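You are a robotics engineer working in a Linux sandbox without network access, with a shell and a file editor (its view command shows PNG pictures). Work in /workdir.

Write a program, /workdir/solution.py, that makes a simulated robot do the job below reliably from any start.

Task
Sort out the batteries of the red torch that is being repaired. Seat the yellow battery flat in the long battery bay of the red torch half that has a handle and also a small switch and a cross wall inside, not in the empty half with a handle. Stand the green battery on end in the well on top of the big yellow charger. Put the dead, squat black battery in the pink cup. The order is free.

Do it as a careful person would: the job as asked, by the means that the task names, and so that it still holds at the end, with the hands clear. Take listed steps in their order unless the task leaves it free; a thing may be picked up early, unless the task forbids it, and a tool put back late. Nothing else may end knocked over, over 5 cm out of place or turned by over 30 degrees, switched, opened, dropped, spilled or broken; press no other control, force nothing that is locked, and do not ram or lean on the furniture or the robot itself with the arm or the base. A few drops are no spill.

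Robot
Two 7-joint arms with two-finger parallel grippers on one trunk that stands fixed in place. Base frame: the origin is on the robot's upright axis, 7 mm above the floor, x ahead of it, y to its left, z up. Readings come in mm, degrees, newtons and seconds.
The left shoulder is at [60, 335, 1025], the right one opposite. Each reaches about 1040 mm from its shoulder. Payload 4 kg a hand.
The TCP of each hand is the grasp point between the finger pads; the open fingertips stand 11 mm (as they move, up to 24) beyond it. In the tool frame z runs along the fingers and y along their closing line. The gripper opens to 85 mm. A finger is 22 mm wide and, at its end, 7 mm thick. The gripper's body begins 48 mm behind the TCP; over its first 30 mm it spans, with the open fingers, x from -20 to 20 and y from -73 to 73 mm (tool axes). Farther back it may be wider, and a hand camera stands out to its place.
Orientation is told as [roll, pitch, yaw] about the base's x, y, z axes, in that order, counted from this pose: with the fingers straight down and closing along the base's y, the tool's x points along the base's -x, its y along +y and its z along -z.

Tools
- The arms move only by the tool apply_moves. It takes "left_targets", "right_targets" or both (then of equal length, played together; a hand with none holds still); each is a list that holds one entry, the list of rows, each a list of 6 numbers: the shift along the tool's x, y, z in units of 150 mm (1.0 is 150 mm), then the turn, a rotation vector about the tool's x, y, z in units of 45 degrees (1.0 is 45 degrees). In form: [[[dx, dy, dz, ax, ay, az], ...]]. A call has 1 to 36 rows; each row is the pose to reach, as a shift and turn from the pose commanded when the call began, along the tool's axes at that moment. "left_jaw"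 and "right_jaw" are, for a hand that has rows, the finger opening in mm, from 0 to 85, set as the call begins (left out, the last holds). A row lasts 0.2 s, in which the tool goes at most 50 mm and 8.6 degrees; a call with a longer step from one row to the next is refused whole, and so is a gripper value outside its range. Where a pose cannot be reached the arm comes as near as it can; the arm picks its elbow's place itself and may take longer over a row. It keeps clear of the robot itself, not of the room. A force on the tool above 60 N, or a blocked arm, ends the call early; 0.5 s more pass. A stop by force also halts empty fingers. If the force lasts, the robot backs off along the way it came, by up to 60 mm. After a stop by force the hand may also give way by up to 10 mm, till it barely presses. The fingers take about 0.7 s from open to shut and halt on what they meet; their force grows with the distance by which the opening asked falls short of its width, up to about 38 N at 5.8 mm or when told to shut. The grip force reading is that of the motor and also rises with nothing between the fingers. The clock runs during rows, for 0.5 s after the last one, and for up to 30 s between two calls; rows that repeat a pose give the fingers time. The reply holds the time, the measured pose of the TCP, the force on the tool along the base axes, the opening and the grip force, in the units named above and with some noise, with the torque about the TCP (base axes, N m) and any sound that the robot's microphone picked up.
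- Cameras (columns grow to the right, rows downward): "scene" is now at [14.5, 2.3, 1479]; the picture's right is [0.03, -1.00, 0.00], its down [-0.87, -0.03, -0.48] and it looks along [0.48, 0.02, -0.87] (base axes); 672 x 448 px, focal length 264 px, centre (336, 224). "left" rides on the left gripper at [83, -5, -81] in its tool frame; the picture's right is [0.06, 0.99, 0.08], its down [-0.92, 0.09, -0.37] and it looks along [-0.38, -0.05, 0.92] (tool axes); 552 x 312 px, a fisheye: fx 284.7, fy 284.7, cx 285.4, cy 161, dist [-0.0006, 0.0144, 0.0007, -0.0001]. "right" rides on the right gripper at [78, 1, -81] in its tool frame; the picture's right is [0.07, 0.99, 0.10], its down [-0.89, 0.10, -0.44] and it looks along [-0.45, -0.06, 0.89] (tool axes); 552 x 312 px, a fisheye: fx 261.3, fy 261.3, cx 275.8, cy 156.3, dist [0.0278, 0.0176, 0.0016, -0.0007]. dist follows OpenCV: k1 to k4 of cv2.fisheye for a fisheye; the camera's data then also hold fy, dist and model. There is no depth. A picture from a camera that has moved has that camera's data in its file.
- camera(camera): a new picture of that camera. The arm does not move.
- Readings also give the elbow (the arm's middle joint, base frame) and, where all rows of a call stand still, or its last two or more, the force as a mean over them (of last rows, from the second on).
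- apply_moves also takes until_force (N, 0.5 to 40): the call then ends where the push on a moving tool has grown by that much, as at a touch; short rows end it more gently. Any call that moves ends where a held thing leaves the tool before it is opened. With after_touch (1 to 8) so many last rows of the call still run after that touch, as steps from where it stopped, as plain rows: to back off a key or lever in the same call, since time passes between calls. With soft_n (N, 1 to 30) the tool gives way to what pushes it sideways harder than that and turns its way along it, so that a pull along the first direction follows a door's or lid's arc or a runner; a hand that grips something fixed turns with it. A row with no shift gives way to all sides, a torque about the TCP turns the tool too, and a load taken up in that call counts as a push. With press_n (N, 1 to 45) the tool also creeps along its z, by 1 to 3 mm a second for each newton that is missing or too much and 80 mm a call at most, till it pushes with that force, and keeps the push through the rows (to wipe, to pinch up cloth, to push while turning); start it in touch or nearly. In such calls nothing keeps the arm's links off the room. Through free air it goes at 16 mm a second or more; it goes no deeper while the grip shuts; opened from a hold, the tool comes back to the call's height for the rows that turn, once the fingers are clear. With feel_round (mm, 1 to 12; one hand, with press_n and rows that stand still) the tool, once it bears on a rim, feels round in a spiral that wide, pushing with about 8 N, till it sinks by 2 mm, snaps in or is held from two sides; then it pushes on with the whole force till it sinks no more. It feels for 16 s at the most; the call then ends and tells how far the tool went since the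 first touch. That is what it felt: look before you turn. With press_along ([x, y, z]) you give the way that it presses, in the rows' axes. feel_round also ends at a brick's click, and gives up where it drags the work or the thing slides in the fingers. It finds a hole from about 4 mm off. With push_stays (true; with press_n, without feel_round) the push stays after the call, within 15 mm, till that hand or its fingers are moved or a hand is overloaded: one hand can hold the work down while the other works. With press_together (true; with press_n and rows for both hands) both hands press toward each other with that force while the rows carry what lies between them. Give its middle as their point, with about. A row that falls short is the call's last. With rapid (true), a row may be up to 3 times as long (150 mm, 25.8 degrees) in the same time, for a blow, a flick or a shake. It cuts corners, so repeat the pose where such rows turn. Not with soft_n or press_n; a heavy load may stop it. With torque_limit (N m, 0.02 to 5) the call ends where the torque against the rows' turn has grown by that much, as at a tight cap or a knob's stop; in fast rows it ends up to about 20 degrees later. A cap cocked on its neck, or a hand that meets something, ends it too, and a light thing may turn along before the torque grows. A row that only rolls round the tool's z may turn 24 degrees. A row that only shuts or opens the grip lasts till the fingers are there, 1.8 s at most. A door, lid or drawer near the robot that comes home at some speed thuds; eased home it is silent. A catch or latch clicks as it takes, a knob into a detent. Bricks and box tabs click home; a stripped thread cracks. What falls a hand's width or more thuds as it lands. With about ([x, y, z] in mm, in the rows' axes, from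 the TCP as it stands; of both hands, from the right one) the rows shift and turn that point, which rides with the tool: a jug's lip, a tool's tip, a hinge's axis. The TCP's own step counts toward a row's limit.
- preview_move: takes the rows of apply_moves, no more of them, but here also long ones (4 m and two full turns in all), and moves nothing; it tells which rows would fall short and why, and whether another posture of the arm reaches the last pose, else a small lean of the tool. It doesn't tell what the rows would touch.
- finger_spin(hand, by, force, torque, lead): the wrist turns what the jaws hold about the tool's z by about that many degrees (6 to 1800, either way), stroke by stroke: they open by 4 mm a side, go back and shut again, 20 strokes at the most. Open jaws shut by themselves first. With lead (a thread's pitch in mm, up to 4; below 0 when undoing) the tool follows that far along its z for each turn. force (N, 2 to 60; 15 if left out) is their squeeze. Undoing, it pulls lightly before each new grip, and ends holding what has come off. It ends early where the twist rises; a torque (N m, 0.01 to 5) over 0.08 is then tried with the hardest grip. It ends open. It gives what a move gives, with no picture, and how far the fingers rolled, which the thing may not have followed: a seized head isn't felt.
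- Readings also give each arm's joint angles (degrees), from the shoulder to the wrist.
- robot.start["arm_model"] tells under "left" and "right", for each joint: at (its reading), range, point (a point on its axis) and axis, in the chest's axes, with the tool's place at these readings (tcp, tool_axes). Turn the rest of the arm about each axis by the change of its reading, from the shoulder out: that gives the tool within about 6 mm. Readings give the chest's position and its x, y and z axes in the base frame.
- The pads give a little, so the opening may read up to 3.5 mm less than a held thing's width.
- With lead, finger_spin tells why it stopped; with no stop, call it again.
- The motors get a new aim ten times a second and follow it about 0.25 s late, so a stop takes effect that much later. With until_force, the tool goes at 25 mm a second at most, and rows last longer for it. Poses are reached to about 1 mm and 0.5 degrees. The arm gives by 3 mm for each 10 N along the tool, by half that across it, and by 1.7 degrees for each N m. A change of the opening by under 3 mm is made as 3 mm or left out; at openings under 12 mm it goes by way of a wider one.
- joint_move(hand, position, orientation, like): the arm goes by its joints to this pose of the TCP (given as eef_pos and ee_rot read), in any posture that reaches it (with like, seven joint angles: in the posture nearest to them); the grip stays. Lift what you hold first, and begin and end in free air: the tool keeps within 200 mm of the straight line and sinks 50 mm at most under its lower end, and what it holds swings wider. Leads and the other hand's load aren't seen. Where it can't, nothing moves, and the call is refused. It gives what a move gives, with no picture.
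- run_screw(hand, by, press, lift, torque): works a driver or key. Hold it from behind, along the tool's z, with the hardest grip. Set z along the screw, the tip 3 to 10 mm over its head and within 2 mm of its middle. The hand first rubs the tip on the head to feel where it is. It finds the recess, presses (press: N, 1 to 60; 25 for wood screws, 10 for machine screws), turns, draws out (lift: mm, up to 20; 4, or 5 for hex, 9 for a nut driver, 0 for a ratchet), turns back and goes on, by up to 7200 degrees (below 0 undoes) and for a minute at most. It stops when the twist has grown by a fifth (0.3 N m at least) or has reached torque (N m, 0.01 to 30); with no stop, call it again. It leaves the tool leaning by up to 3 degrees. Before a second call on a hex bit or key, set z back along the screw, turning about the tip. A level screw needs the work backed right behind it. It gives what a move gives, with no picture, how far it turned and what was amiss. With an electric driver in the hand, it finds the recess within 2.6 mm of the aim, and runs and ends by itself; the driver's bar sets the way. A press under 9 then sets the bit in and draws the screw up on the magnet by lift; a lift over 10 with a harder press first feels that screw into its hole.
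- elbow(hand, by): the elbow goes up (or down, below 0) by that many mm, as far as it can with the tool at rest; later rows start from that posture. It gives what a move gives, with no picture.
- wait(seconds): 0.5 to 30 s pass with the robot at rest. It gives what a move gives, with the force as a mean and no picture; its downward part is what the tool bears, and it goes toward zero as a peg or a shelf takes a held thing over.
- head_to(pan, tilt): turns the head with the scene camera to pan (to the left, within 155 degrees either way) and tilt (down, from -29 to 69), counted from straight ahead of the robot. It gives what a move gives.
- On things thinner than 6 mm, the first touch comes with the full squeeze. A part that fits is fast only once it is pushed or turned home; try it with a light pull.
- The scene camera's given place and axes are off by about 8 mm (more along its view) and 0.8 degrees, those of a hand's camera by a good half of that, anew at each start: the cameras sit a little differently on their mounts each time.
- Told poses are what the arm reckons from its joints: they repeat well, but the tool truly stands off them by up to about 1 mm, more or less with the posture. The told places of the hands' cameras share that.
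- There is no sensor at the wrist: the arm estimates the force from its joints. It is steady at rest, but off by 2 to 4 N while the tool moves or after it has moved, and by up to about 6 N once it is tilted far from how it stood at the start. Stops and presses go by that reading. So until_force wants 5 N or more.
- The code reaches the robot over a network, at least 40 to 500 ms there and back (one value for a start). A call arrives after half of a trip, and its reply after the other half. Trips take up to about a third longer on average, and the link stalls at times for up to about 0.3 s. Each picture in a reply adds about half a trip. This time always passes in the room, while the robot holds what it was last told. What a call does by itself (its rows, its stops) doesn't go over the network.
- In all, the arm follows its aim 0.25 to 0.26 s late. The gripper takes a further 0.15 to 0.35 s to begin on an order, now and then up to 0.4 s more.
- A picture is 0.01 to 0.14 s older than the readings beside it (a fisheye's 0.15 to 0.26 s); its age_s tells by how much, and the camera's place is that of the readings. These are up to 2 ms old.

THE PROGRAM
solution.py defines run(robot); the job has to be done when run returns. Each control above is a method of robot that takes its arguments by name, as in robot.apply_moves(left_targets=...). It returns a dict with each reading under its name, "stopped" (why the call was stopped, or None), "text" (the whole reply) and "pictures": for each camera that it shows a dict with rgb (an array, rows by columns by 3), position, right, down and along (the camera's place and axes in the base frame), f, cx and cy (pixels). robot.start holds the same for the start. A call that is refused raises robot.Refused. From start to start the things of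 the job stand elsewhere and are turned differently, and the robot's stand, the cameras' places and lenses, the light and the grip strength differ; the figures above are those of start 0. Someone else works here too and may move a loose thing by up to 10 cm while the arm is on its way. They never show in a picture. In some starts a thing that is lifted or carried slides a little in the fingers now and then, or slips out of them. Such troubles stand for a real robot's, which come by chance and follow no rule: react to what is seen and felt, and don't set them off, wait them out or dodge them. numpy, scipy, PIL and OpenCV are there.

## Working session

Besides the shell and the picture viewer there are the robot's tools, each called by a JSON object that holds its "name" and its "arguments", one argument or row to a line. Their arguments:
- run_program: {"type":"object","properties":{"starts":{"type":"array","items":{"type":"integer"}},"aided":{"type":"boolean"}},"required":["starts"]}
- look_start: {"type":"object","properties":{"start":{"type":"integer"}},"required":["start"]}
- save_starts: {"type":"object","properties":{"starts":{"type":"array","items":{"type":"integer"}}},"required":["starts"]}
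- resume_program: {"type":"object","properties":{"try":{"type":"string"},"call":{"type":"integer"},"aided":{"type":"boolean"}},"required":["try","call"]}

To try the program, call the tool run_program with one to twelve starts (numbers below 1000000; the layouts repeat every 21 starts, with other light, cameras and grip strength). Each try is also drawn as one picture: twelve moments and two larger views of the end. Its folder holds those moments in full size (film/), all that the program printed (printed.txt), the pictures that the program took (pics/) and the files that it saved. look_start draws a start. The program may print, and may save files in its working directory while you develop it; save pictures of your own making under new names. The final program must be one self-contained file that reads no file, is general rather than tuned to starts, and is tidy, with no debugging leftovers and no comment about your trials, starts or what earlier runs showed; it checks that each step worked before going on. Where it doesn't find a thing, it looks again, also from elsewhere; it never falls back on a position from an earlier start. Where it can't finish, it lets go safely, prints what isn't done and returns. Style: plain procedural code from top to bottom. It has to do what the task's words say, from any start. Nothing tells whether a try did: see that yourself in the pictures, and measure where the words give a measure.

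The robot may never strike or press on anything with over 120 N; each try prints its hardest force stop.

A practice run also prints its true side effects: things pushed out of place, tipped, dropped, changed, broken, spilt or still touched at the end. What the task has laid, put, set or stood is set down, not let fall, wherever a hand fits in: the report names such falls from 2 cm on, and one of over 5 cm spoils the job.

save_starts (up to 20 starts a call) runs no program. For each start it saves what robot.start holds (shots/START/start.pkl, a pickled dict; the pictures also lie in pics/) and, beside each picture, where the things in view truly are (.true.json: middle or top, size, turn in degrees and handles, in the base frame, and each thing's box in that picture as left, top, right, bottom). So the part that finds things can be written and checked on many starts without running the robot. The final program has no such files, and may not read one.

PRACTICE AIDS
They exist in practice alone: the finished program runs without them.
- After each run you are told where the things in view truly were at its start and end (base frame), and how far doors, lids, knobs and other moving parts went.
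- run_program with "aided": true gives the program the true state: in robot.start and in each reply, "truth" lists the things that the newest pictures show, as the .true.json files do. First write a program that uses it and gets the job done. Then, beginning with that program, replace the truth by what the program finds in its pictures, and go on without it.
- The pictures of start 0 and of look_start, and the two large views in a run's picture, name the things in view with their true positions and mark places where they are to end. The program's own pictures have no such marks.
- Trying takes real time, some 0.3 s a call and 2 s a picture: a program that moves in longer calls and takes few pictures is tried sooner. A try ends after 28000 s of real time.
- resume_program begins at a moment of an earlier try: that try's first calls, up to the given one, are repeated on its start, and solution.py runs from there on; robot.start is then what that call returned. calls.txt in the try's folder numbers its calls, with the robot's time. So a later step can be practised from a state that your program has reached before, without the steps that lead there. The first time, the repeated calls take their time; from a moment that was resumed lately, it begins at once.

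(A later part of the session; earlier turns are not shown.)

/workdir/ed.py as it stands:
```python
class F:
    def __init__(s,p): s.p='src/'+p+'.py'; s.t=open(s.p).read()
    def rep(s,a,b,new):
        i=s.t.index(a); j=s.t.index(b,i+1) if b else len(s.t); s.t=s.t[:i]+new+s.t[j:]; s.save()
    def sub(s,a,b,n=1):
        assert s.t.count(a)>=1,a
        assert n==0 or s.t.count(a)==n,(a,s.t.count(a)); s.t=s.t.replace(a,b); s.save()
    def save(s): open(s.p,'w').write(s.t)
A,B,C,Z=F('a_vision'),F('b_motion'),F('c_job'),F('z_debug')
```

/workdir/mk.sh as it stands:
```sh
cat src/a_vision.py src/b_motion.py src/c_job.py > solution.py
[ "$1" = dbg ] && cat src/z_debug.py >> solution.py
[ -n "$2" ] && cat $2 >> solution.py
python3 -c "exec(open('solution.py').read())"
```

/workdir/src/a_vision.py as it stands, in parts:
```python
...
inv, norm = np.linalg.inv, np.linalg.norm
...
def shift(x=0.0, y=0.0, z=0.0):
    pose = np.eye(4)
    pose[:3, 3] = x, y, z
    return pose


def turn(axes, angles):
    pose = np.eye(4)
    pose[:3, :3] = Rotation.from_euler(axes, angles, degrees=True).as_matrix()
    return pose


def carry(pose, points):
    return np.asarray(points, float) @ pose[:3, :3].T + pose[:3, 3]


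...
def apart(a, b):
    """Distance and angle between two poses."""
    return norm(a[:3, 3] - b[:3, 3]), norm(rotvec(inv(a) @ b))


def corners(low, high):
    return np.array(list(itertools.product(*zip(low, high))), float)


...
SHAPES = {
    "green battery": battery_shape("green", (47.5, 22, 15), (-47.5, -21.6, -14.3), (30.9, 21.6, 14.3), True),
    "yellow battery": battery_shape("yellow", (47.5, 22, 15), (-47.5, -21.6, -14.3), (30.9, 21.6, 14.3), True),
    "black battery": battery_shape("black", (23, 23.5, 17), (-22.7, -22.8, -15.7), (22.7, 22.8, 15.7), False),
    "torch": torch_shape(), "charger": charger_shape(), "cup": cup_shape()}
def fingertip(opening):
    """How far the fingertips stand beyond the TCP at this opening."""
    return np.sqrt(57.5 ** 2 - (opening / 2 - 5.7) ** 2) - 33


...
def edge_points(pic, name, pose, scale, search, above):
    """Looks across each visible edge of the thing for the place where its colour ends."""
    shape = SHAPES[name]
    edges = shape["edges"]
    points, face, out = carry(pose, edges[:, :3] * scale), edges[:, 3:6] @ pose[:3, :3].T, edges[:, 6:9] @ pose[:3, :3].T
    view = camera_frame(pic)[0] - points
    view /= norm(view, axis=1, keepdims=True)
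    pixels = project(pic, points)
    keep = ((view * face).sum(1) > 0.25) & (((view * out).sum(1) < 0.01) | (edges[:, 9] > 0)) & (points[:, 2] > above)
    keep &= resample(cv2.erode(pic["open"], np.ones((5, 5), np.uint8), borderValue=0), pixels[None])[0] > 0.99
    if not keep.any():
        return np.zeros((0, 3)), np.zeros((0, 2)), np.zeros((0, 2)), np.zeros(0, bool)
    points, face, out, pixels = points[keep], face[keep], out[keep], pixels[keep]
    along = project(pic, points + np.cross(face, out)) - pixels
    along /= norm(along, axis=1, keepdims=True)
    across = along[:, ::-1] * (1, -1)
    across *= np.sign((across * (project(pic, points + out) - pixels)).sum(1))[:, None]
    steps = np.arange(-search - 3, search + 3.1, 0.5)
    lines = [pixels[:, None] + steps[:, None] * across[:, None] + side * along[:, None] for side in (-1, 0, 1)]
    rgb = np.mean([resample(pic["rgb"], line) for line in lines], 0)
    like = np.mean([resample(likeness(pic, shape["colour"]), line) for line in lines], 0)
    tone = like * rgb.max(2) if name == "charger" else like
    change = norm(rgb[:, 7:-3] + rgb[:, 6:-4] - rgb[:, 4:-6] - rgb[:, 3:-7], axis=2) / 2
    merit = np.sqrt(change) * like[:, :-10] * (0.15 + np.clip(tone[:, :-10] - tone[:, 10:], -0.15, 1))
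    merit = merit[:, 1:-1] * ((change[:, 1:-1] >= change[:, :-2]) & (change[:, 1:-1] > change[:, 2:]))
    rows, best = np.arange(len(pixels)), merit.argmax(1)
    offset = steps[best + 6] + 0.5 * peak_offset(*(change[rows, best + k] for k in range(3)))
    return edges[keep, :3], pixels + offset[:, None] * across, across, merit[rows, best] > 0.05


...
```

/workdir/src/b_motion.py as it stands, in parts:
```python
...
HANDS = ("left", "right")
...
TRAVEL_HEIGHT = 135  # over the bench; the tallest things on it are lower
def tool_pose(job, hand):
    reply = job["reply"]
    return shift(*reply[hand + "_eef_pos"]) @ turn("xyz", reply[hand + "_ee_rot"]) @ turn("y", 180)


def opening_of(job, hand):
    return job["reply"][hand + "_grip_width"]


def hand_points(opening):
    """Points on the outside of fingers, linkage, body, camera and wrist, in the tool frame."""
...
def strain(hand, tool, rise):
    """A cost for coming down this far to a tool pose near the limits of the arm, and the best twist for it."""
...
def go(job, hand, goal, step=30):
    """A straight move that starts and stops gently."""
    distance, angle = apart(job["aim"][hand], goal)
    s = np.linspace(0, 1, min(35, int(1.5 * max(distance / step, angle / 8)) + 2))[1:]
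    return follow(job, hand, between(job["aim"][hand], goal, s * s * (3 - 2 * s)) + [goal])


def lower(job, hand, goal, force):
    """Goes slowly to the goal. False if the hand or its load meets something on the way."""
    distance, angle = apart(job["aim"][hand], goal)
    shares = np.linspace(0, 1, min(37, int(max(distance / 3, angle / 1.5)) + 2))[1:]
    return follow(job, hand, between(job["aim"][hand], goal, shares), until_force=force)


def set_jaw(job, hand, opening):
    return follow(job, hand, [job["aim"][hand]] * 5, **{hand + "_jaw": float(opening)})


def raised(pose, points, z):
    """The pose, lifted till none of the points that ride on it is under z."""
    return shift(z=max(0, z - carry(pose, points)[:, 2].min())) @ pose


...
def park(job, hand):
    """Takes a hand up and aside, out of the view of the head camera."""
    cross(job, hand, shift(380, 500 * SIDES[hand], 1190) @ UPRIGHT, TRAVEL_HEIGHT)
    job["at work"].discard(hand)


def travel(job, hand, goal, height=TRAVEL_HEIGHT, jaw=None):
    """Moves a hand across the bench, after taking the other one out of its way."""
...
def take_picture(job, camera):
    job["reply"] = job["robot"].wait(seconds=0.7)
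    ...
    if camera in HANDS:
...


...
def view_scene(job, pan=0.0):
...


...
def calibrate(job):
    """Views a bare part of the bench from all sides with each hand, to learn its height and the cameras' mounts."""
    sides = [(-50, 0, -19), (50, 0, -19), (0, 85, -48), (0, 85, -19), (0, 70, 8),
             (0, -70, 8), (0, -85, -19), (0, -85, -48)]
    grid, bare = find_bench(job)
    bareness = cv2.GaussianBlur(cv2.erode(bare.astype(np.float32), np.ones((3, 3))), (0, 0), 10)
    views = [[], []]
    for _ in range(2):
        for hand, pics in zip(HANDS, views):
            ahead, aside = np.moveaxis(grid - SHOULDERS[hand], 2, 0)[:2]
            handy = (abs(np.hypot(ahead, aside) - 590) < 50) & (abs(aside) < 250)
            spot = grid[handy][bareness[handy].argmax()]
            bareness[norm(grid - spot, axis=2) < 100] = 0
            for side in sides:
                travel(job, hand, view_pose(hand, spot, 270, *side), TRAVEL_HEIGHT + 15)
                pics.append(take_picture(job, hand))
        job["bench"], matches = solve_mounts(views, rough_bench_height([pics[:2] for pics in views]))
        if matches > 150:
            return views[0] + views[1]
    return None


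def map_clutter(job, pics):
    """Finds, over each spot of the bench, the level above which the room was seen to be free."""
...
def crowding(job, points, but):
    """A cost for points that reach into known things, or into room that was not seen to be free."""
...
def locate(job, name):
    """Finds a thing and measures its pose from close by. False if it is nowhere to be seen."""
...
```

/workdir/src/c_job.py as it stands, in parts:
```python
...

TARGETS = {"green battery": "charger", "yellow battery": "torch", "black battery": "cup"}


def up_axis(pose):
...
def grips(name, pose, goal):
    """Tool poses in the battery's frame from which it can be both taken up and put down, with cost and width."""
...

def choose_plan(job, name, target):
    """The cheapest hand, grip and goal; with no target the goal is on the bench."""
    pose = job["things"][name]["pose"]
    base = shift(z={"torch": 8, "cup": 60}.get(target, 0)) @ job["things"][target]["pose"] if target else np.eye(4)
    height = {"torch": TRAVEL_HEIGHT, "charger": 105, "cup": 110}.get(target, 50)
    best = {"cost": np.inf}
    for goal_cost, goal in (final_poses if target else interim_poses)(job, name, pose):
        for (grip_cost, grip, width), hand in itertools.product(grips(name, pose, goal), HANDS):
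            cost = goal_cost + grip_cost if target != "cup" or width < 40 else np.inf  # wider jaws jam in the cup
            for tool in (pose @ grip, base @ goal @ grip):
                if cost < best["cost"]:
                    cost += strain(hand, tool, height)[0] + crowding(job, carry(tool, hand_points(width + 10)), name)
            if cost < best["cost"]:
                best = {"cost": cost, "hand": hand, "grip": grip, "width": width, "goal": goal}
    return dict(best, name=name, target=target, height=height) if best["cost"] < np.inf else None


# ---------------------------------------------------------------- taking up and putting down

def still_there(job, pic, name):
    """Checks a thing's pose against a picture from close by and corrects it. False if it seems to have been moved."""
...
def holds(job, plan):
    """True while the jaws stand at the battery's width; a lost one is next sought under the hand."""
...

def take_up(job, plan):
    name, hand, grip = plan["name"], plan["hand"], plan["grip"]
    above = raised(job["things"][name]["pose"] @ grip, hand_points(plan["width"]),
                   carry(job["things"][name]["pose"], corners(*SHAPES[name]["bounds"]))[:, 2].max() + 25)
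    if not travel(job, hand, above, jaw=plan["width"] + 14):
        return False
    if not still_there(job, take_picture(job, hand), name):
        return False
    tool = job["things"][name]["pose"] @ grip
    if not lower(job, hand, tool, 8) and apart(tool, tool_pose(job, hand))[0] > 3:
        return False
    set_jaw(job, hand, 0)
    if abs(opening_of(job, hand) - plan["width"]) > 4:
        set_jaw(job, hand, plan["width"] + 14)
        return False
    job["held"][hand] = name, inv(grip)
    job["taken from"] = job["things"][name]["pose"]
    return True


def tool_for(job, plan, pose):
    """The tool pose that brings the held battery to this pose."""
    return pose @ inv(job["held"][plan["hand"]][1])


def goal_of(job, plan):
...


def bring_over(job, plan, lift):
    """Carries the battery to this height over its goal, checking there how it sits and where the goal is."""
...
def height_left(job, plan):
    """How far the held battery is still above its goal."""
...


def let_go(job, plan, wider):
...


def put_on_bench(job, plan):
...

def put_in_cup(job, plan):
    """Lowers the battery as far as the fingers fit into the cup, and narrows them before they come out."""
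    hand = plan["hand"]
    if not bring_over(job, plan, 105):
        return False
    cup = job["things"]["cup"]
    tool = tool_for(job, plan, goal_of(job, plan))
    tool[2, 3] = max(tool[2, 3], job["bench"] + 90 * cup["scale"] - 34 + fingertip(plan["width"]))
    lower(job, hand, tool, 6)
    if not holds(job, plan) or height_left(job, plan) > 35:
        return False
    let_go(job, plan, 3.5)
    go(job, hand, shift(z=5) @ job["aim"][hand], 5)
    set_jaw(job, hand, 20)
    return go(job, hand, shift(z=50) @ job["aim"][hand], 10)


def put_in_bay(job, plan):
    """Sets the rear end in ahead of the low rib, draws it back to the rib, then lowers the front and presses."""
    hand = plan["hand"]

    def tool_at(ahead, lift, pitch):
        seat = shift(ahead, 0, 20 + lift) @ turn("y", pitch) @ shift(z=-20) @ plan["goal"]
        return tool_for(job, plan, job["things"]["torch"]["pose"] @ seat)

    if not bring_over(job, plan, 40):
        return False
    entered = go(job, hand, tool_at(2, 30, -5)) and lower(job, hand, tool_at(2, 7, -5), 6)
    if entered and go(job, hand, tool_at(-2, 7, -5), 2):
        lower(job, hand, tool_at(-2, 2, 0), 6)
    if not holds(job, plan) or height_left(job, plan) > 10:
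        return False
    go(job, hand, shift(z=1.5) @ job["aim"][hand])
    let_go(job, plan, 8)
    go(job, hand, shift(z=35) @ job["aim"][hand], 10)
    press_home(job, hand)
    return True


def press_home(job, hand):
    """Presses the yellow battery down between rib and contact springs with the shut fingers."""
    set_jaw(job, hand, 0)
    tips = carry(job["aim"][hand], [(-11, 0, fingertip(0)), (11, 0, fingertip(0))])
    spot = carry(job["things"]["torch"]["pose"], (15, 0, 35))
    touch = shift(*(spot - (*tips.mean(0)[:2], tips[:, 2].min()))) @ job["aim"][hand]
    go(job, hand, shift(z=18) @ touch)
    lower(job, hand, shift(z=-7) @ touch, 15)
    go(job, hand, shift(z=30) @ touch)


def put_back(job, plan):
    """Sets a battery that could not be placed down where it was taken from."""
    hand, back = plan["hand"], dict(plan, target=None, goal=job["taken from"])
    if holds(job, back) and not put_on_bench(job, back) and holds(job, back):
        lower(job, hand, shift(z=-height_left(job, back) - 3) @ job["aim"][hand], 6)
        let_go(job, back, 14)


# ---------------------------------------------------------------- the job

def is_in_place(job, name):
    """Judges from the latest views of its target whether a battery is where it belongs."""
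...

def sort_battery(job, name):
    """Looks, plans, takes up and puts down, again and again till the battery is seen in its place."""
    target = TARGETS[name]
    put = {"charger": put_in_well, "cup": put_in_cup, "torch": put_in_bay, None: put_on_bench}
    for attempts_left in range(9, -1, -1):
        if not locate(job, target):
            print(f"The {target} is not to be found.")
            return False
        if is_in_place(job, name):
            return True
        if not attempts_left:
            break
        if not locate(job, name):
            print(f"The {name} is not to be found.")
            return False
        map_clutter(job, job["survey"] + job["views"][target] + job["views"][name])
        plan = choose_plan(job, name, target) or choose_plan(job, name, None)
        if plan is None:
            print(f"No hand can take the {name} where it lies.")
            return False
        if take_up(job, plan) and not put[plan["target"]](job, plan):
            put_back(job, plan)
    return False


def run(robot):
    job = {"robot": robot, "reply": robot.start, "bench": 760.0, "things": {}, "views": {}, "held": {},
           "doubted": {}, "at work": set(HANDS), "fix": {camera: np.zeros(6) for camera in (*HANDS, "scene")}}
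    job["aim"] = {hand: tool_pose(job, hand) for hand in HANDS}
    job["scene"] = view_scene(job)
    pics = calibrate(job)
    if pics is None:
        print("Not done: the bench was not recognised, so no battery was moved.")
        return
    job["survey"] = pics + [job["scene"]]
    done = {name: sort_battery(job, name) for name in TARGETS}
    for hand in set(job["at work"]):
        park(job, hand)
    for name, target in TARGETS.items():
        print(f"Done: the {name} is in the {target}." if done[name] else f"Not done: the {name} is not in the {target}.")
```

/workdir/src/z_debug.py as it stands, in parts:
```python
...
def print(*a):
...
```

View /workdir/v/a.png

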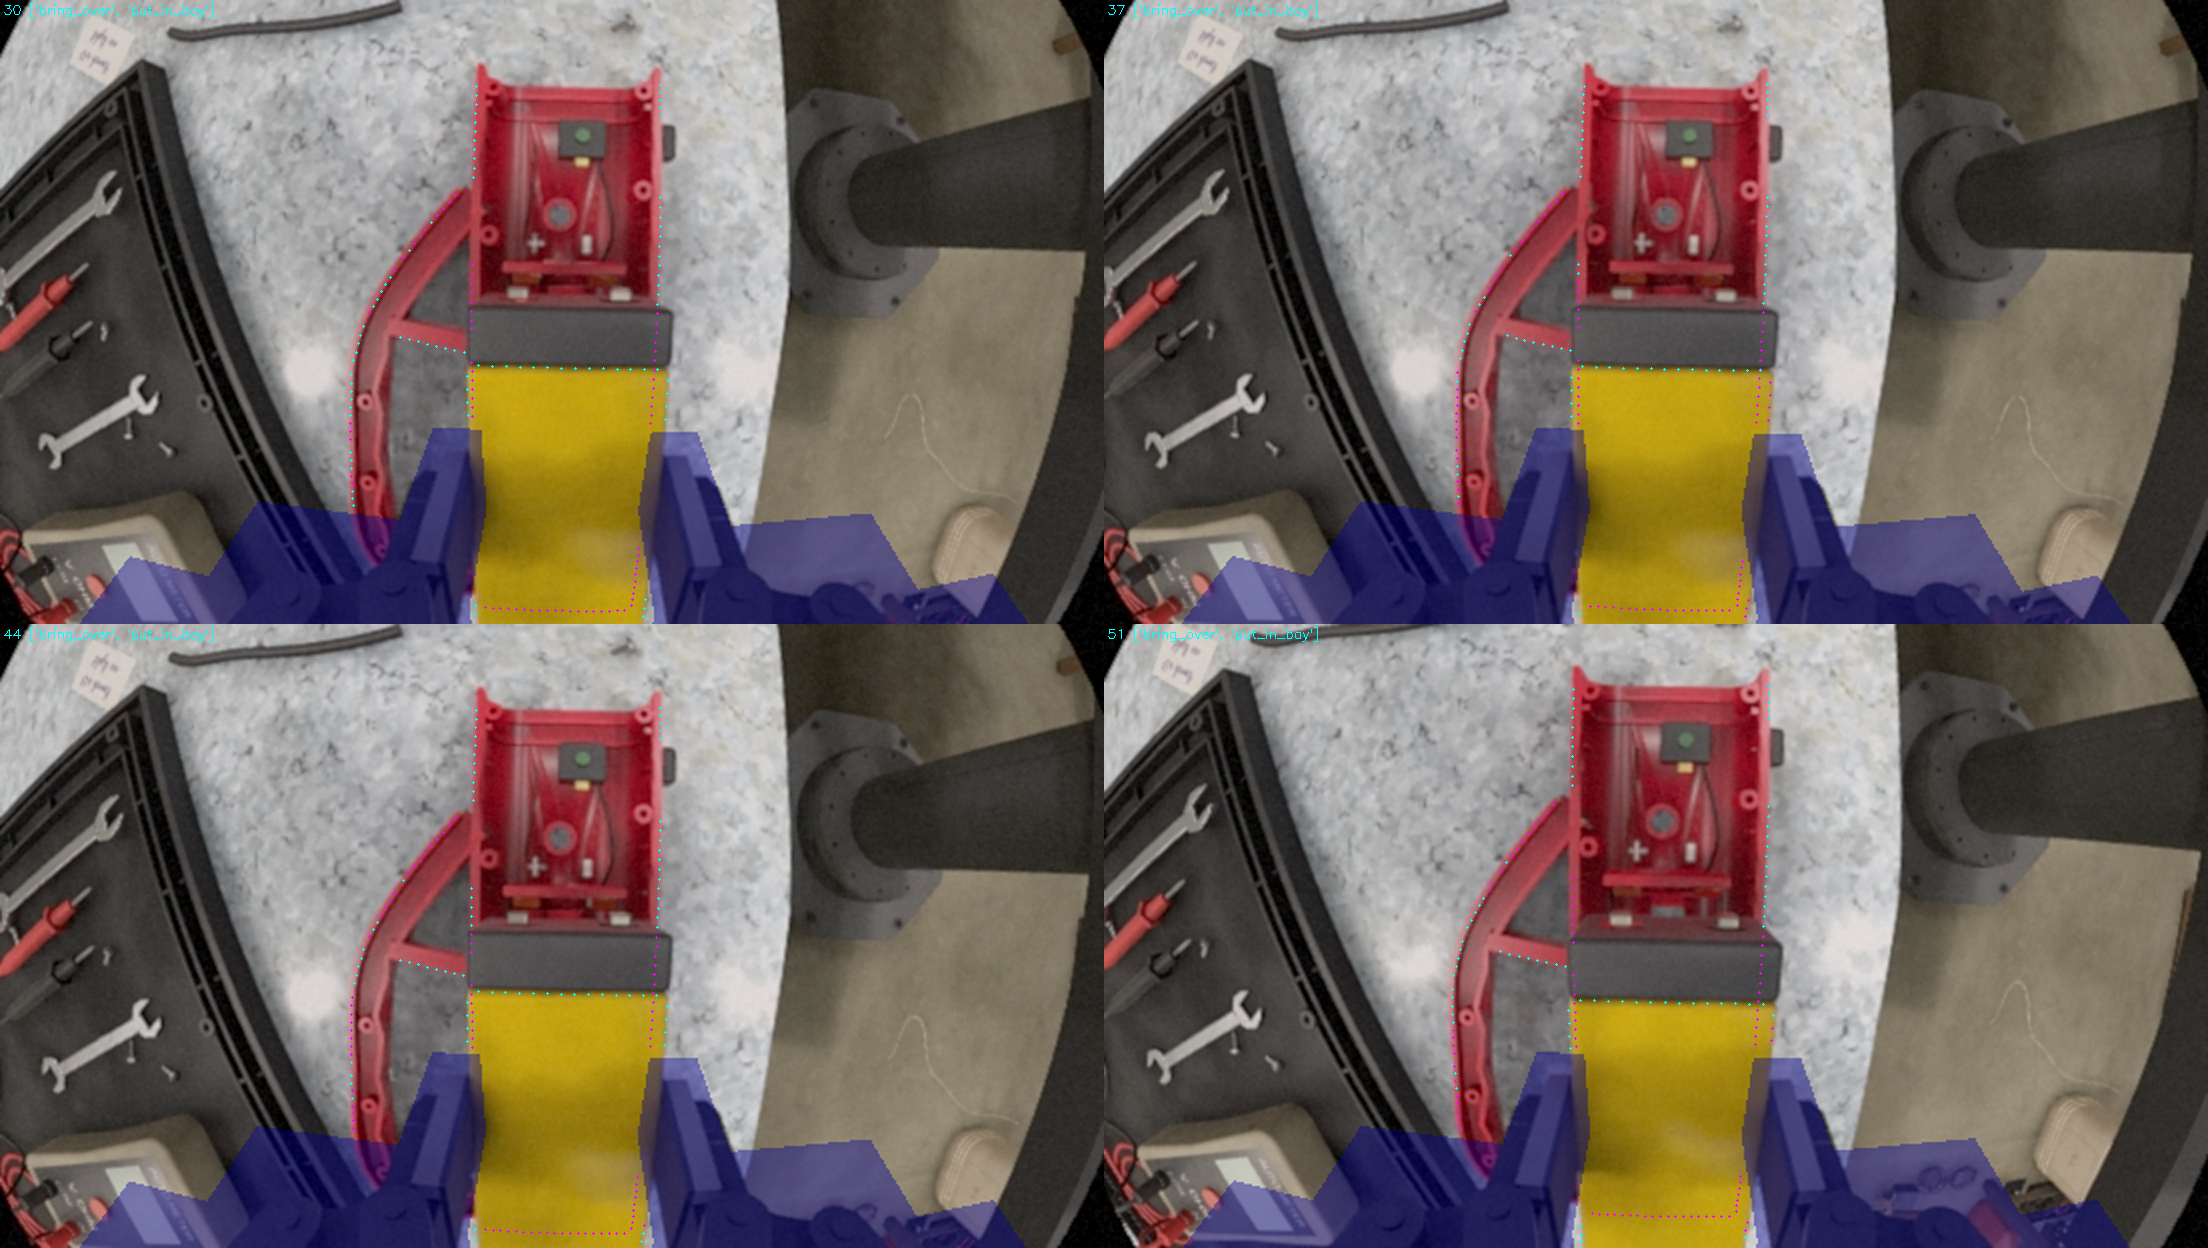

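```bash
cd /workdir && cat > /tmp/e.py <<'EOF'
from ed import *
C.rep('def choose_plan', '# ---------------------------------------------------------------- taking up', '''def tipped(ahead, lift, pitch):
    """In the torch's frame, a move of the seated battery's lower rear edge and a turn that raises its front."""
    return shift(ahead - 47.5, 0, lift + 5) @ turn("y", -pitch) @ shift(47.5, 0, -5)


def choose_plan(job, name, target):
    """The cheapest hand, grip and goal; with no target the goal is on the bench."""
    pose = job["things"][name]["pose"]
    base = job["things"][target]["pose"] if target else np.eye(4)
    height = {"torch": TRAVEL_HEIGHT, "charger": 105, "cup": 110}.get(target, 50)
    ends = {"torch": [(shift(z=8), height), (tipped(0, 8, BAY_PITCH), 25)], "cup": [(shift(z=60), height)]}
    best = {"cost": np.inf}
    for goal_cost, goal in (final_poses if target else interim_poses)(job, name, pose):
        stations = [(pose, height)] + [(base @ end @ goal, rise) for end, rise in ends.get(target, [(shift(), height)])]
        for (grip_cost, grip, width), hand in itertools.product(grips(name, pose, goal), HANDS):
            if target == "cup" and width > 40:  # jaws that wide jam in the cup
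                continue
            cost = goal_cost + grip_cost
            for station, rise in stations:
                if cost < best["cost"]:
                    tool = station @ grip
                    cost += strain(hand, tool, rise)[0] + crowding(job, carry(tool, hand_points(width + 10)), name)
                    cost += sum(max(0, 40 - sum(apart(tool, blocked))) / 2 for blocked in job["blocked"])
            if cost < best["cost"]:
                best = {"cost": cost, "hand": hand, "grip": grip, "width": width, "goal": goal}
    return dict(best, name=name, target=target, height=height) if best["cost"] < np.inf else None


''')
C.sub('''"black battery": "cup"}
''', '''"black battery": "cup"}
BAY_PITCH = 13  # lifts the battery's front over the cross wall while its rear is in the bay
''')
C.rep('def take_up', 'def tool_for', '''def take_up(job, plan):
    name, hand, grip = plan["name"], plan["hand"], plan["grip"]
    tool = job["things"][name]["pose"] @ grip
    top = carry(job["things"][name]["pose"], corners(*SHAPES[name]["bounds"]))[:, 2].max()
    if travel(job, hand, raised(tool, hand_points(plan["width"]), top + 25), jaw=plan["width"] + 14):
        if not still_there(job, take_picture(job, hand), name):
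            return False
        tool = job["things"][name]["pose"] @ grip
        if lower(job, hand, tool, 8) or apart(tool, tool_pose(job, hand))[0] < 3:
            set_jaw(job, hand, 0)
            if abs(opening_of(job, hand) - plan["width"]) < 4:
                job["held"][hand] = name, inv(grip)
                job["taken from"] = job["things"][name]["pose"]
                return True
            set_jaw(job, hand, plan["width"] + 14)
    job["blocked"].append(tool)
    return False


''')
C.rep('def put_in_cup', 'def press_home', '''def put_in_cup(job, plan):
    """Lowers the battery as far as the fingers fit into the cup, and narrows them before they come out."""
    hand = plan["hand"]
    for _ in range(3):
        if not bring_over(job, plan, 105):
            return False
        tool = tool_for(job, plan, goal_of(job, plan))
        rim = job["bench"] + 90 * job["things"]["cup"]["scale"]
        tool[2, 3] = max(tool[2, 3], rim - 34 + fingertip(plan["width"]))
        lower(job, hand, tool, 6)
        if not holds(job, plan):
            return False
        if height_left(job, plan) < 35:
            let_go(job, plan, 3.5)
            go(job, hand, shift(z=5) @ job["aim"][hand], 5)
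            set_jaw(job, hand, 20)
            if opening_of(job, hand) > 26:
                set_jaw(job, hand, plan["width"] + 5)
            return go(job, hand, shift(z=50) @ job["aim"][hand], 10)
        go(job, hand, shift(z=105 - height_left(job, plan)) @ job["aim"][hand], 10)
    return False


def put_in_bay(job, plan):
    """Sets the rear end in ahead of the low rib, draws it back to the rib, then lowers the front and presses."""
    hand = plan["hand"]
    for offset in (0, -2, 2):
        if not bring_over(job, plan, 40):
            return False
        torch = job["things"]["torch"]["pose"] @ shift(offset)
        steps = (3.5, 28, BAY_PITCH), (3.5, 2.5, BAY_PITCH), (-2, 2.5, BAY_PITCH), (-2, 2, 0)
        above, ahead, back, level = (tool_for(job, plan, torch @ tipped(*step) @ plan["goal"]) for step in steps)
        if go(job, hand, above) and lower(job, hand, ahead, 6) and go(job, hand, back, 2):
            lower(job, hand, level, 6)
        if not holds(job, plan):
            return False
        if height_left(job, plan) < 9:
            go(job, hand, shift(z=1.5) @ job["aim"][hand])
            let_go(job, plan, 8)
            go(job, hand, shift(z=35) @ job["aim"][hand], 10)
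            return press_home(job, hand)
        go(job, hand, shift(z=25) @ job["aim"][hand], 10)
    return False


''')
C.sub('''    go(job, hand, shift(z=30) @ touch)''', '''    return go(job, hand, shift(z=30) @ touch)''')
C.rep('def put_back', '# ---------------------------------------------------------------- the job', '''def put_back(job, plan):
    """Sets a battery that is still in the hand down where it was taken from."""
    if holds(job, plan):
        hand, back = plan["hand"], dict(plan, target=None, goal=job["taken from"])
        if not put_on_bench(job, back) and holds(job, back):
            lower(job, hand, shift(z=-height_left(job, back) - 3) @ job["aim"][hand], 6)
            let_go(job, back, 14)


''')
C.rep('def sort_battery', None, '''def sort_battery(job, name):
    """Looks, plans, takes up and puts down, again and again till the battery is seen in its place."""
    target = TARGETS[name]
    put = {"charger": put_in_well, "cup": put_in_cup, "torch": put_in_bay, None: put_on_bench}
    for attempts_left in range(7, -1, -1):
        if not locate(job, target):
            print(f"The {target} is not to be found.")
            return False
        if is_in_place(job, name):
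            return True
        if not attempts_left:
            break
        if not locate(job, name):
            print(f"The {name} is not to be found.")
            return False
        map_clutter(job, job["survey"] + job["views"][target] + job["views"][name])
        plan = choose_plan(job, name, target) or choose_plan(job, name, None)
        if plan is None:
            print(f"No hand can take the {name} where it lies.")
            return False
        try:
            if take_up(job, plan):
                put[plan["target"]](job, plan)
        finally:
            put_back(job, plan)
    return False


def run(robot):
    job = {"robot": robot, "reply": robot.start, "bench": 760.0, "things": {}, "views": {}, "held": {},
           "doubted": {}, "blocked": [], "at work": set(HANDS),
           "fix": {camera: np.zeros(6) for camera in (*HANDS, "scene")}}
    job["aim"] = {hand: tool_pose(job, hand) for hand in HANDS}
    done = dict.fromkeys(TARGETS, False)
    try:
        job["scene"] = view_scene(job)
        if calibrate(job):
            for name in 2 * list(TARGETS):  # the second round makes sure that all is still in place
                done[name] = sort_battery(job, name)
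        else:
            print("The bench was not recognised.")
        for hand in sorted(job["at work"]):
            park(job, hand)
    except robot.Refused as refusal:
        print("The robot refused a move:", refusal)
    for name, target in TARGETS.items():
        print("Done:" if done[name] else "Not done:", f"the {name} into the {target}.")
''')
B.sub('''            return views[0] + views[1]
    return None''', '''            job["survey"] = views[0] + views[1] + [job["scene"]]
            return True
    return False''')
A.sub('''    points, face, out = carry(pose, edges[:, :3] * scale), edges[:, 3:6] @ pose[:3, :3].T, edges[:, 6:9] @ pose[:3, :3].T
''', '''    points = carry(pose, edges[:, :3] * scale)
    face, out = edges[:, 3:6] @ pose[:3, :3].T, edges[:, 6:9] @ pose[:3, :3].T
''')
EOF
PYTHONPATH=. python3 /tmp/e.py && bash mk.sh dbg && awk 'length>120{print FILENAME": "FNR}' src/[abc]*.py; cat dev.py | head -60
```

```text
import sys,pickle,json,glob,time
exec(open('src/a_vision.py').read())
from m2 import mont
np.set_printoptions(suppress=True,precision=2,linewidth=160)
DOWN=np.diag([-1.,1,-1,1])
TN={'green battery':'green battery','yellow battery':'yellow battery','black battery':'black battery','torch':'torch battery bay','charger':'charger well','cup':'heap s cup'}
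def draw(pic,name,pose,scale=1,sc=2,im=None,col=(255,255,0)):
    if im is None:
        im=np.clip(pic['rgb']*190*(0.6+0.4*pic['open'][...,None])+(1-pic['open'][...,None])*[0,0,60],0,255).astype('u1')[...,::-1]
        im=cv2.resize(im,None,fx=sc,fy=sc,interpolation=cv2.INTER_CUBIC)
    if name is None: return im
    P,px,ac,good=edge_points(pic,name,pose,scale,2,-np.inf)
    uv=project(pic,carry(pose,P*scale))
    for u,g,p in zip(uv,good,px):cv2.circle(im,tuple(np.round((u+.5)*sc-.5).astype(int)),1,col if g and norm(p-u)<1.2 else (255,0,255),-1)
    return im
def start_truth(s):
    t={}
    for c in ['scene','left','right']:
        for x in json.load(open(f'shots/{s}/pics/000_{c}.true.json'))['things']:t[x['name']]=x
    return t
```

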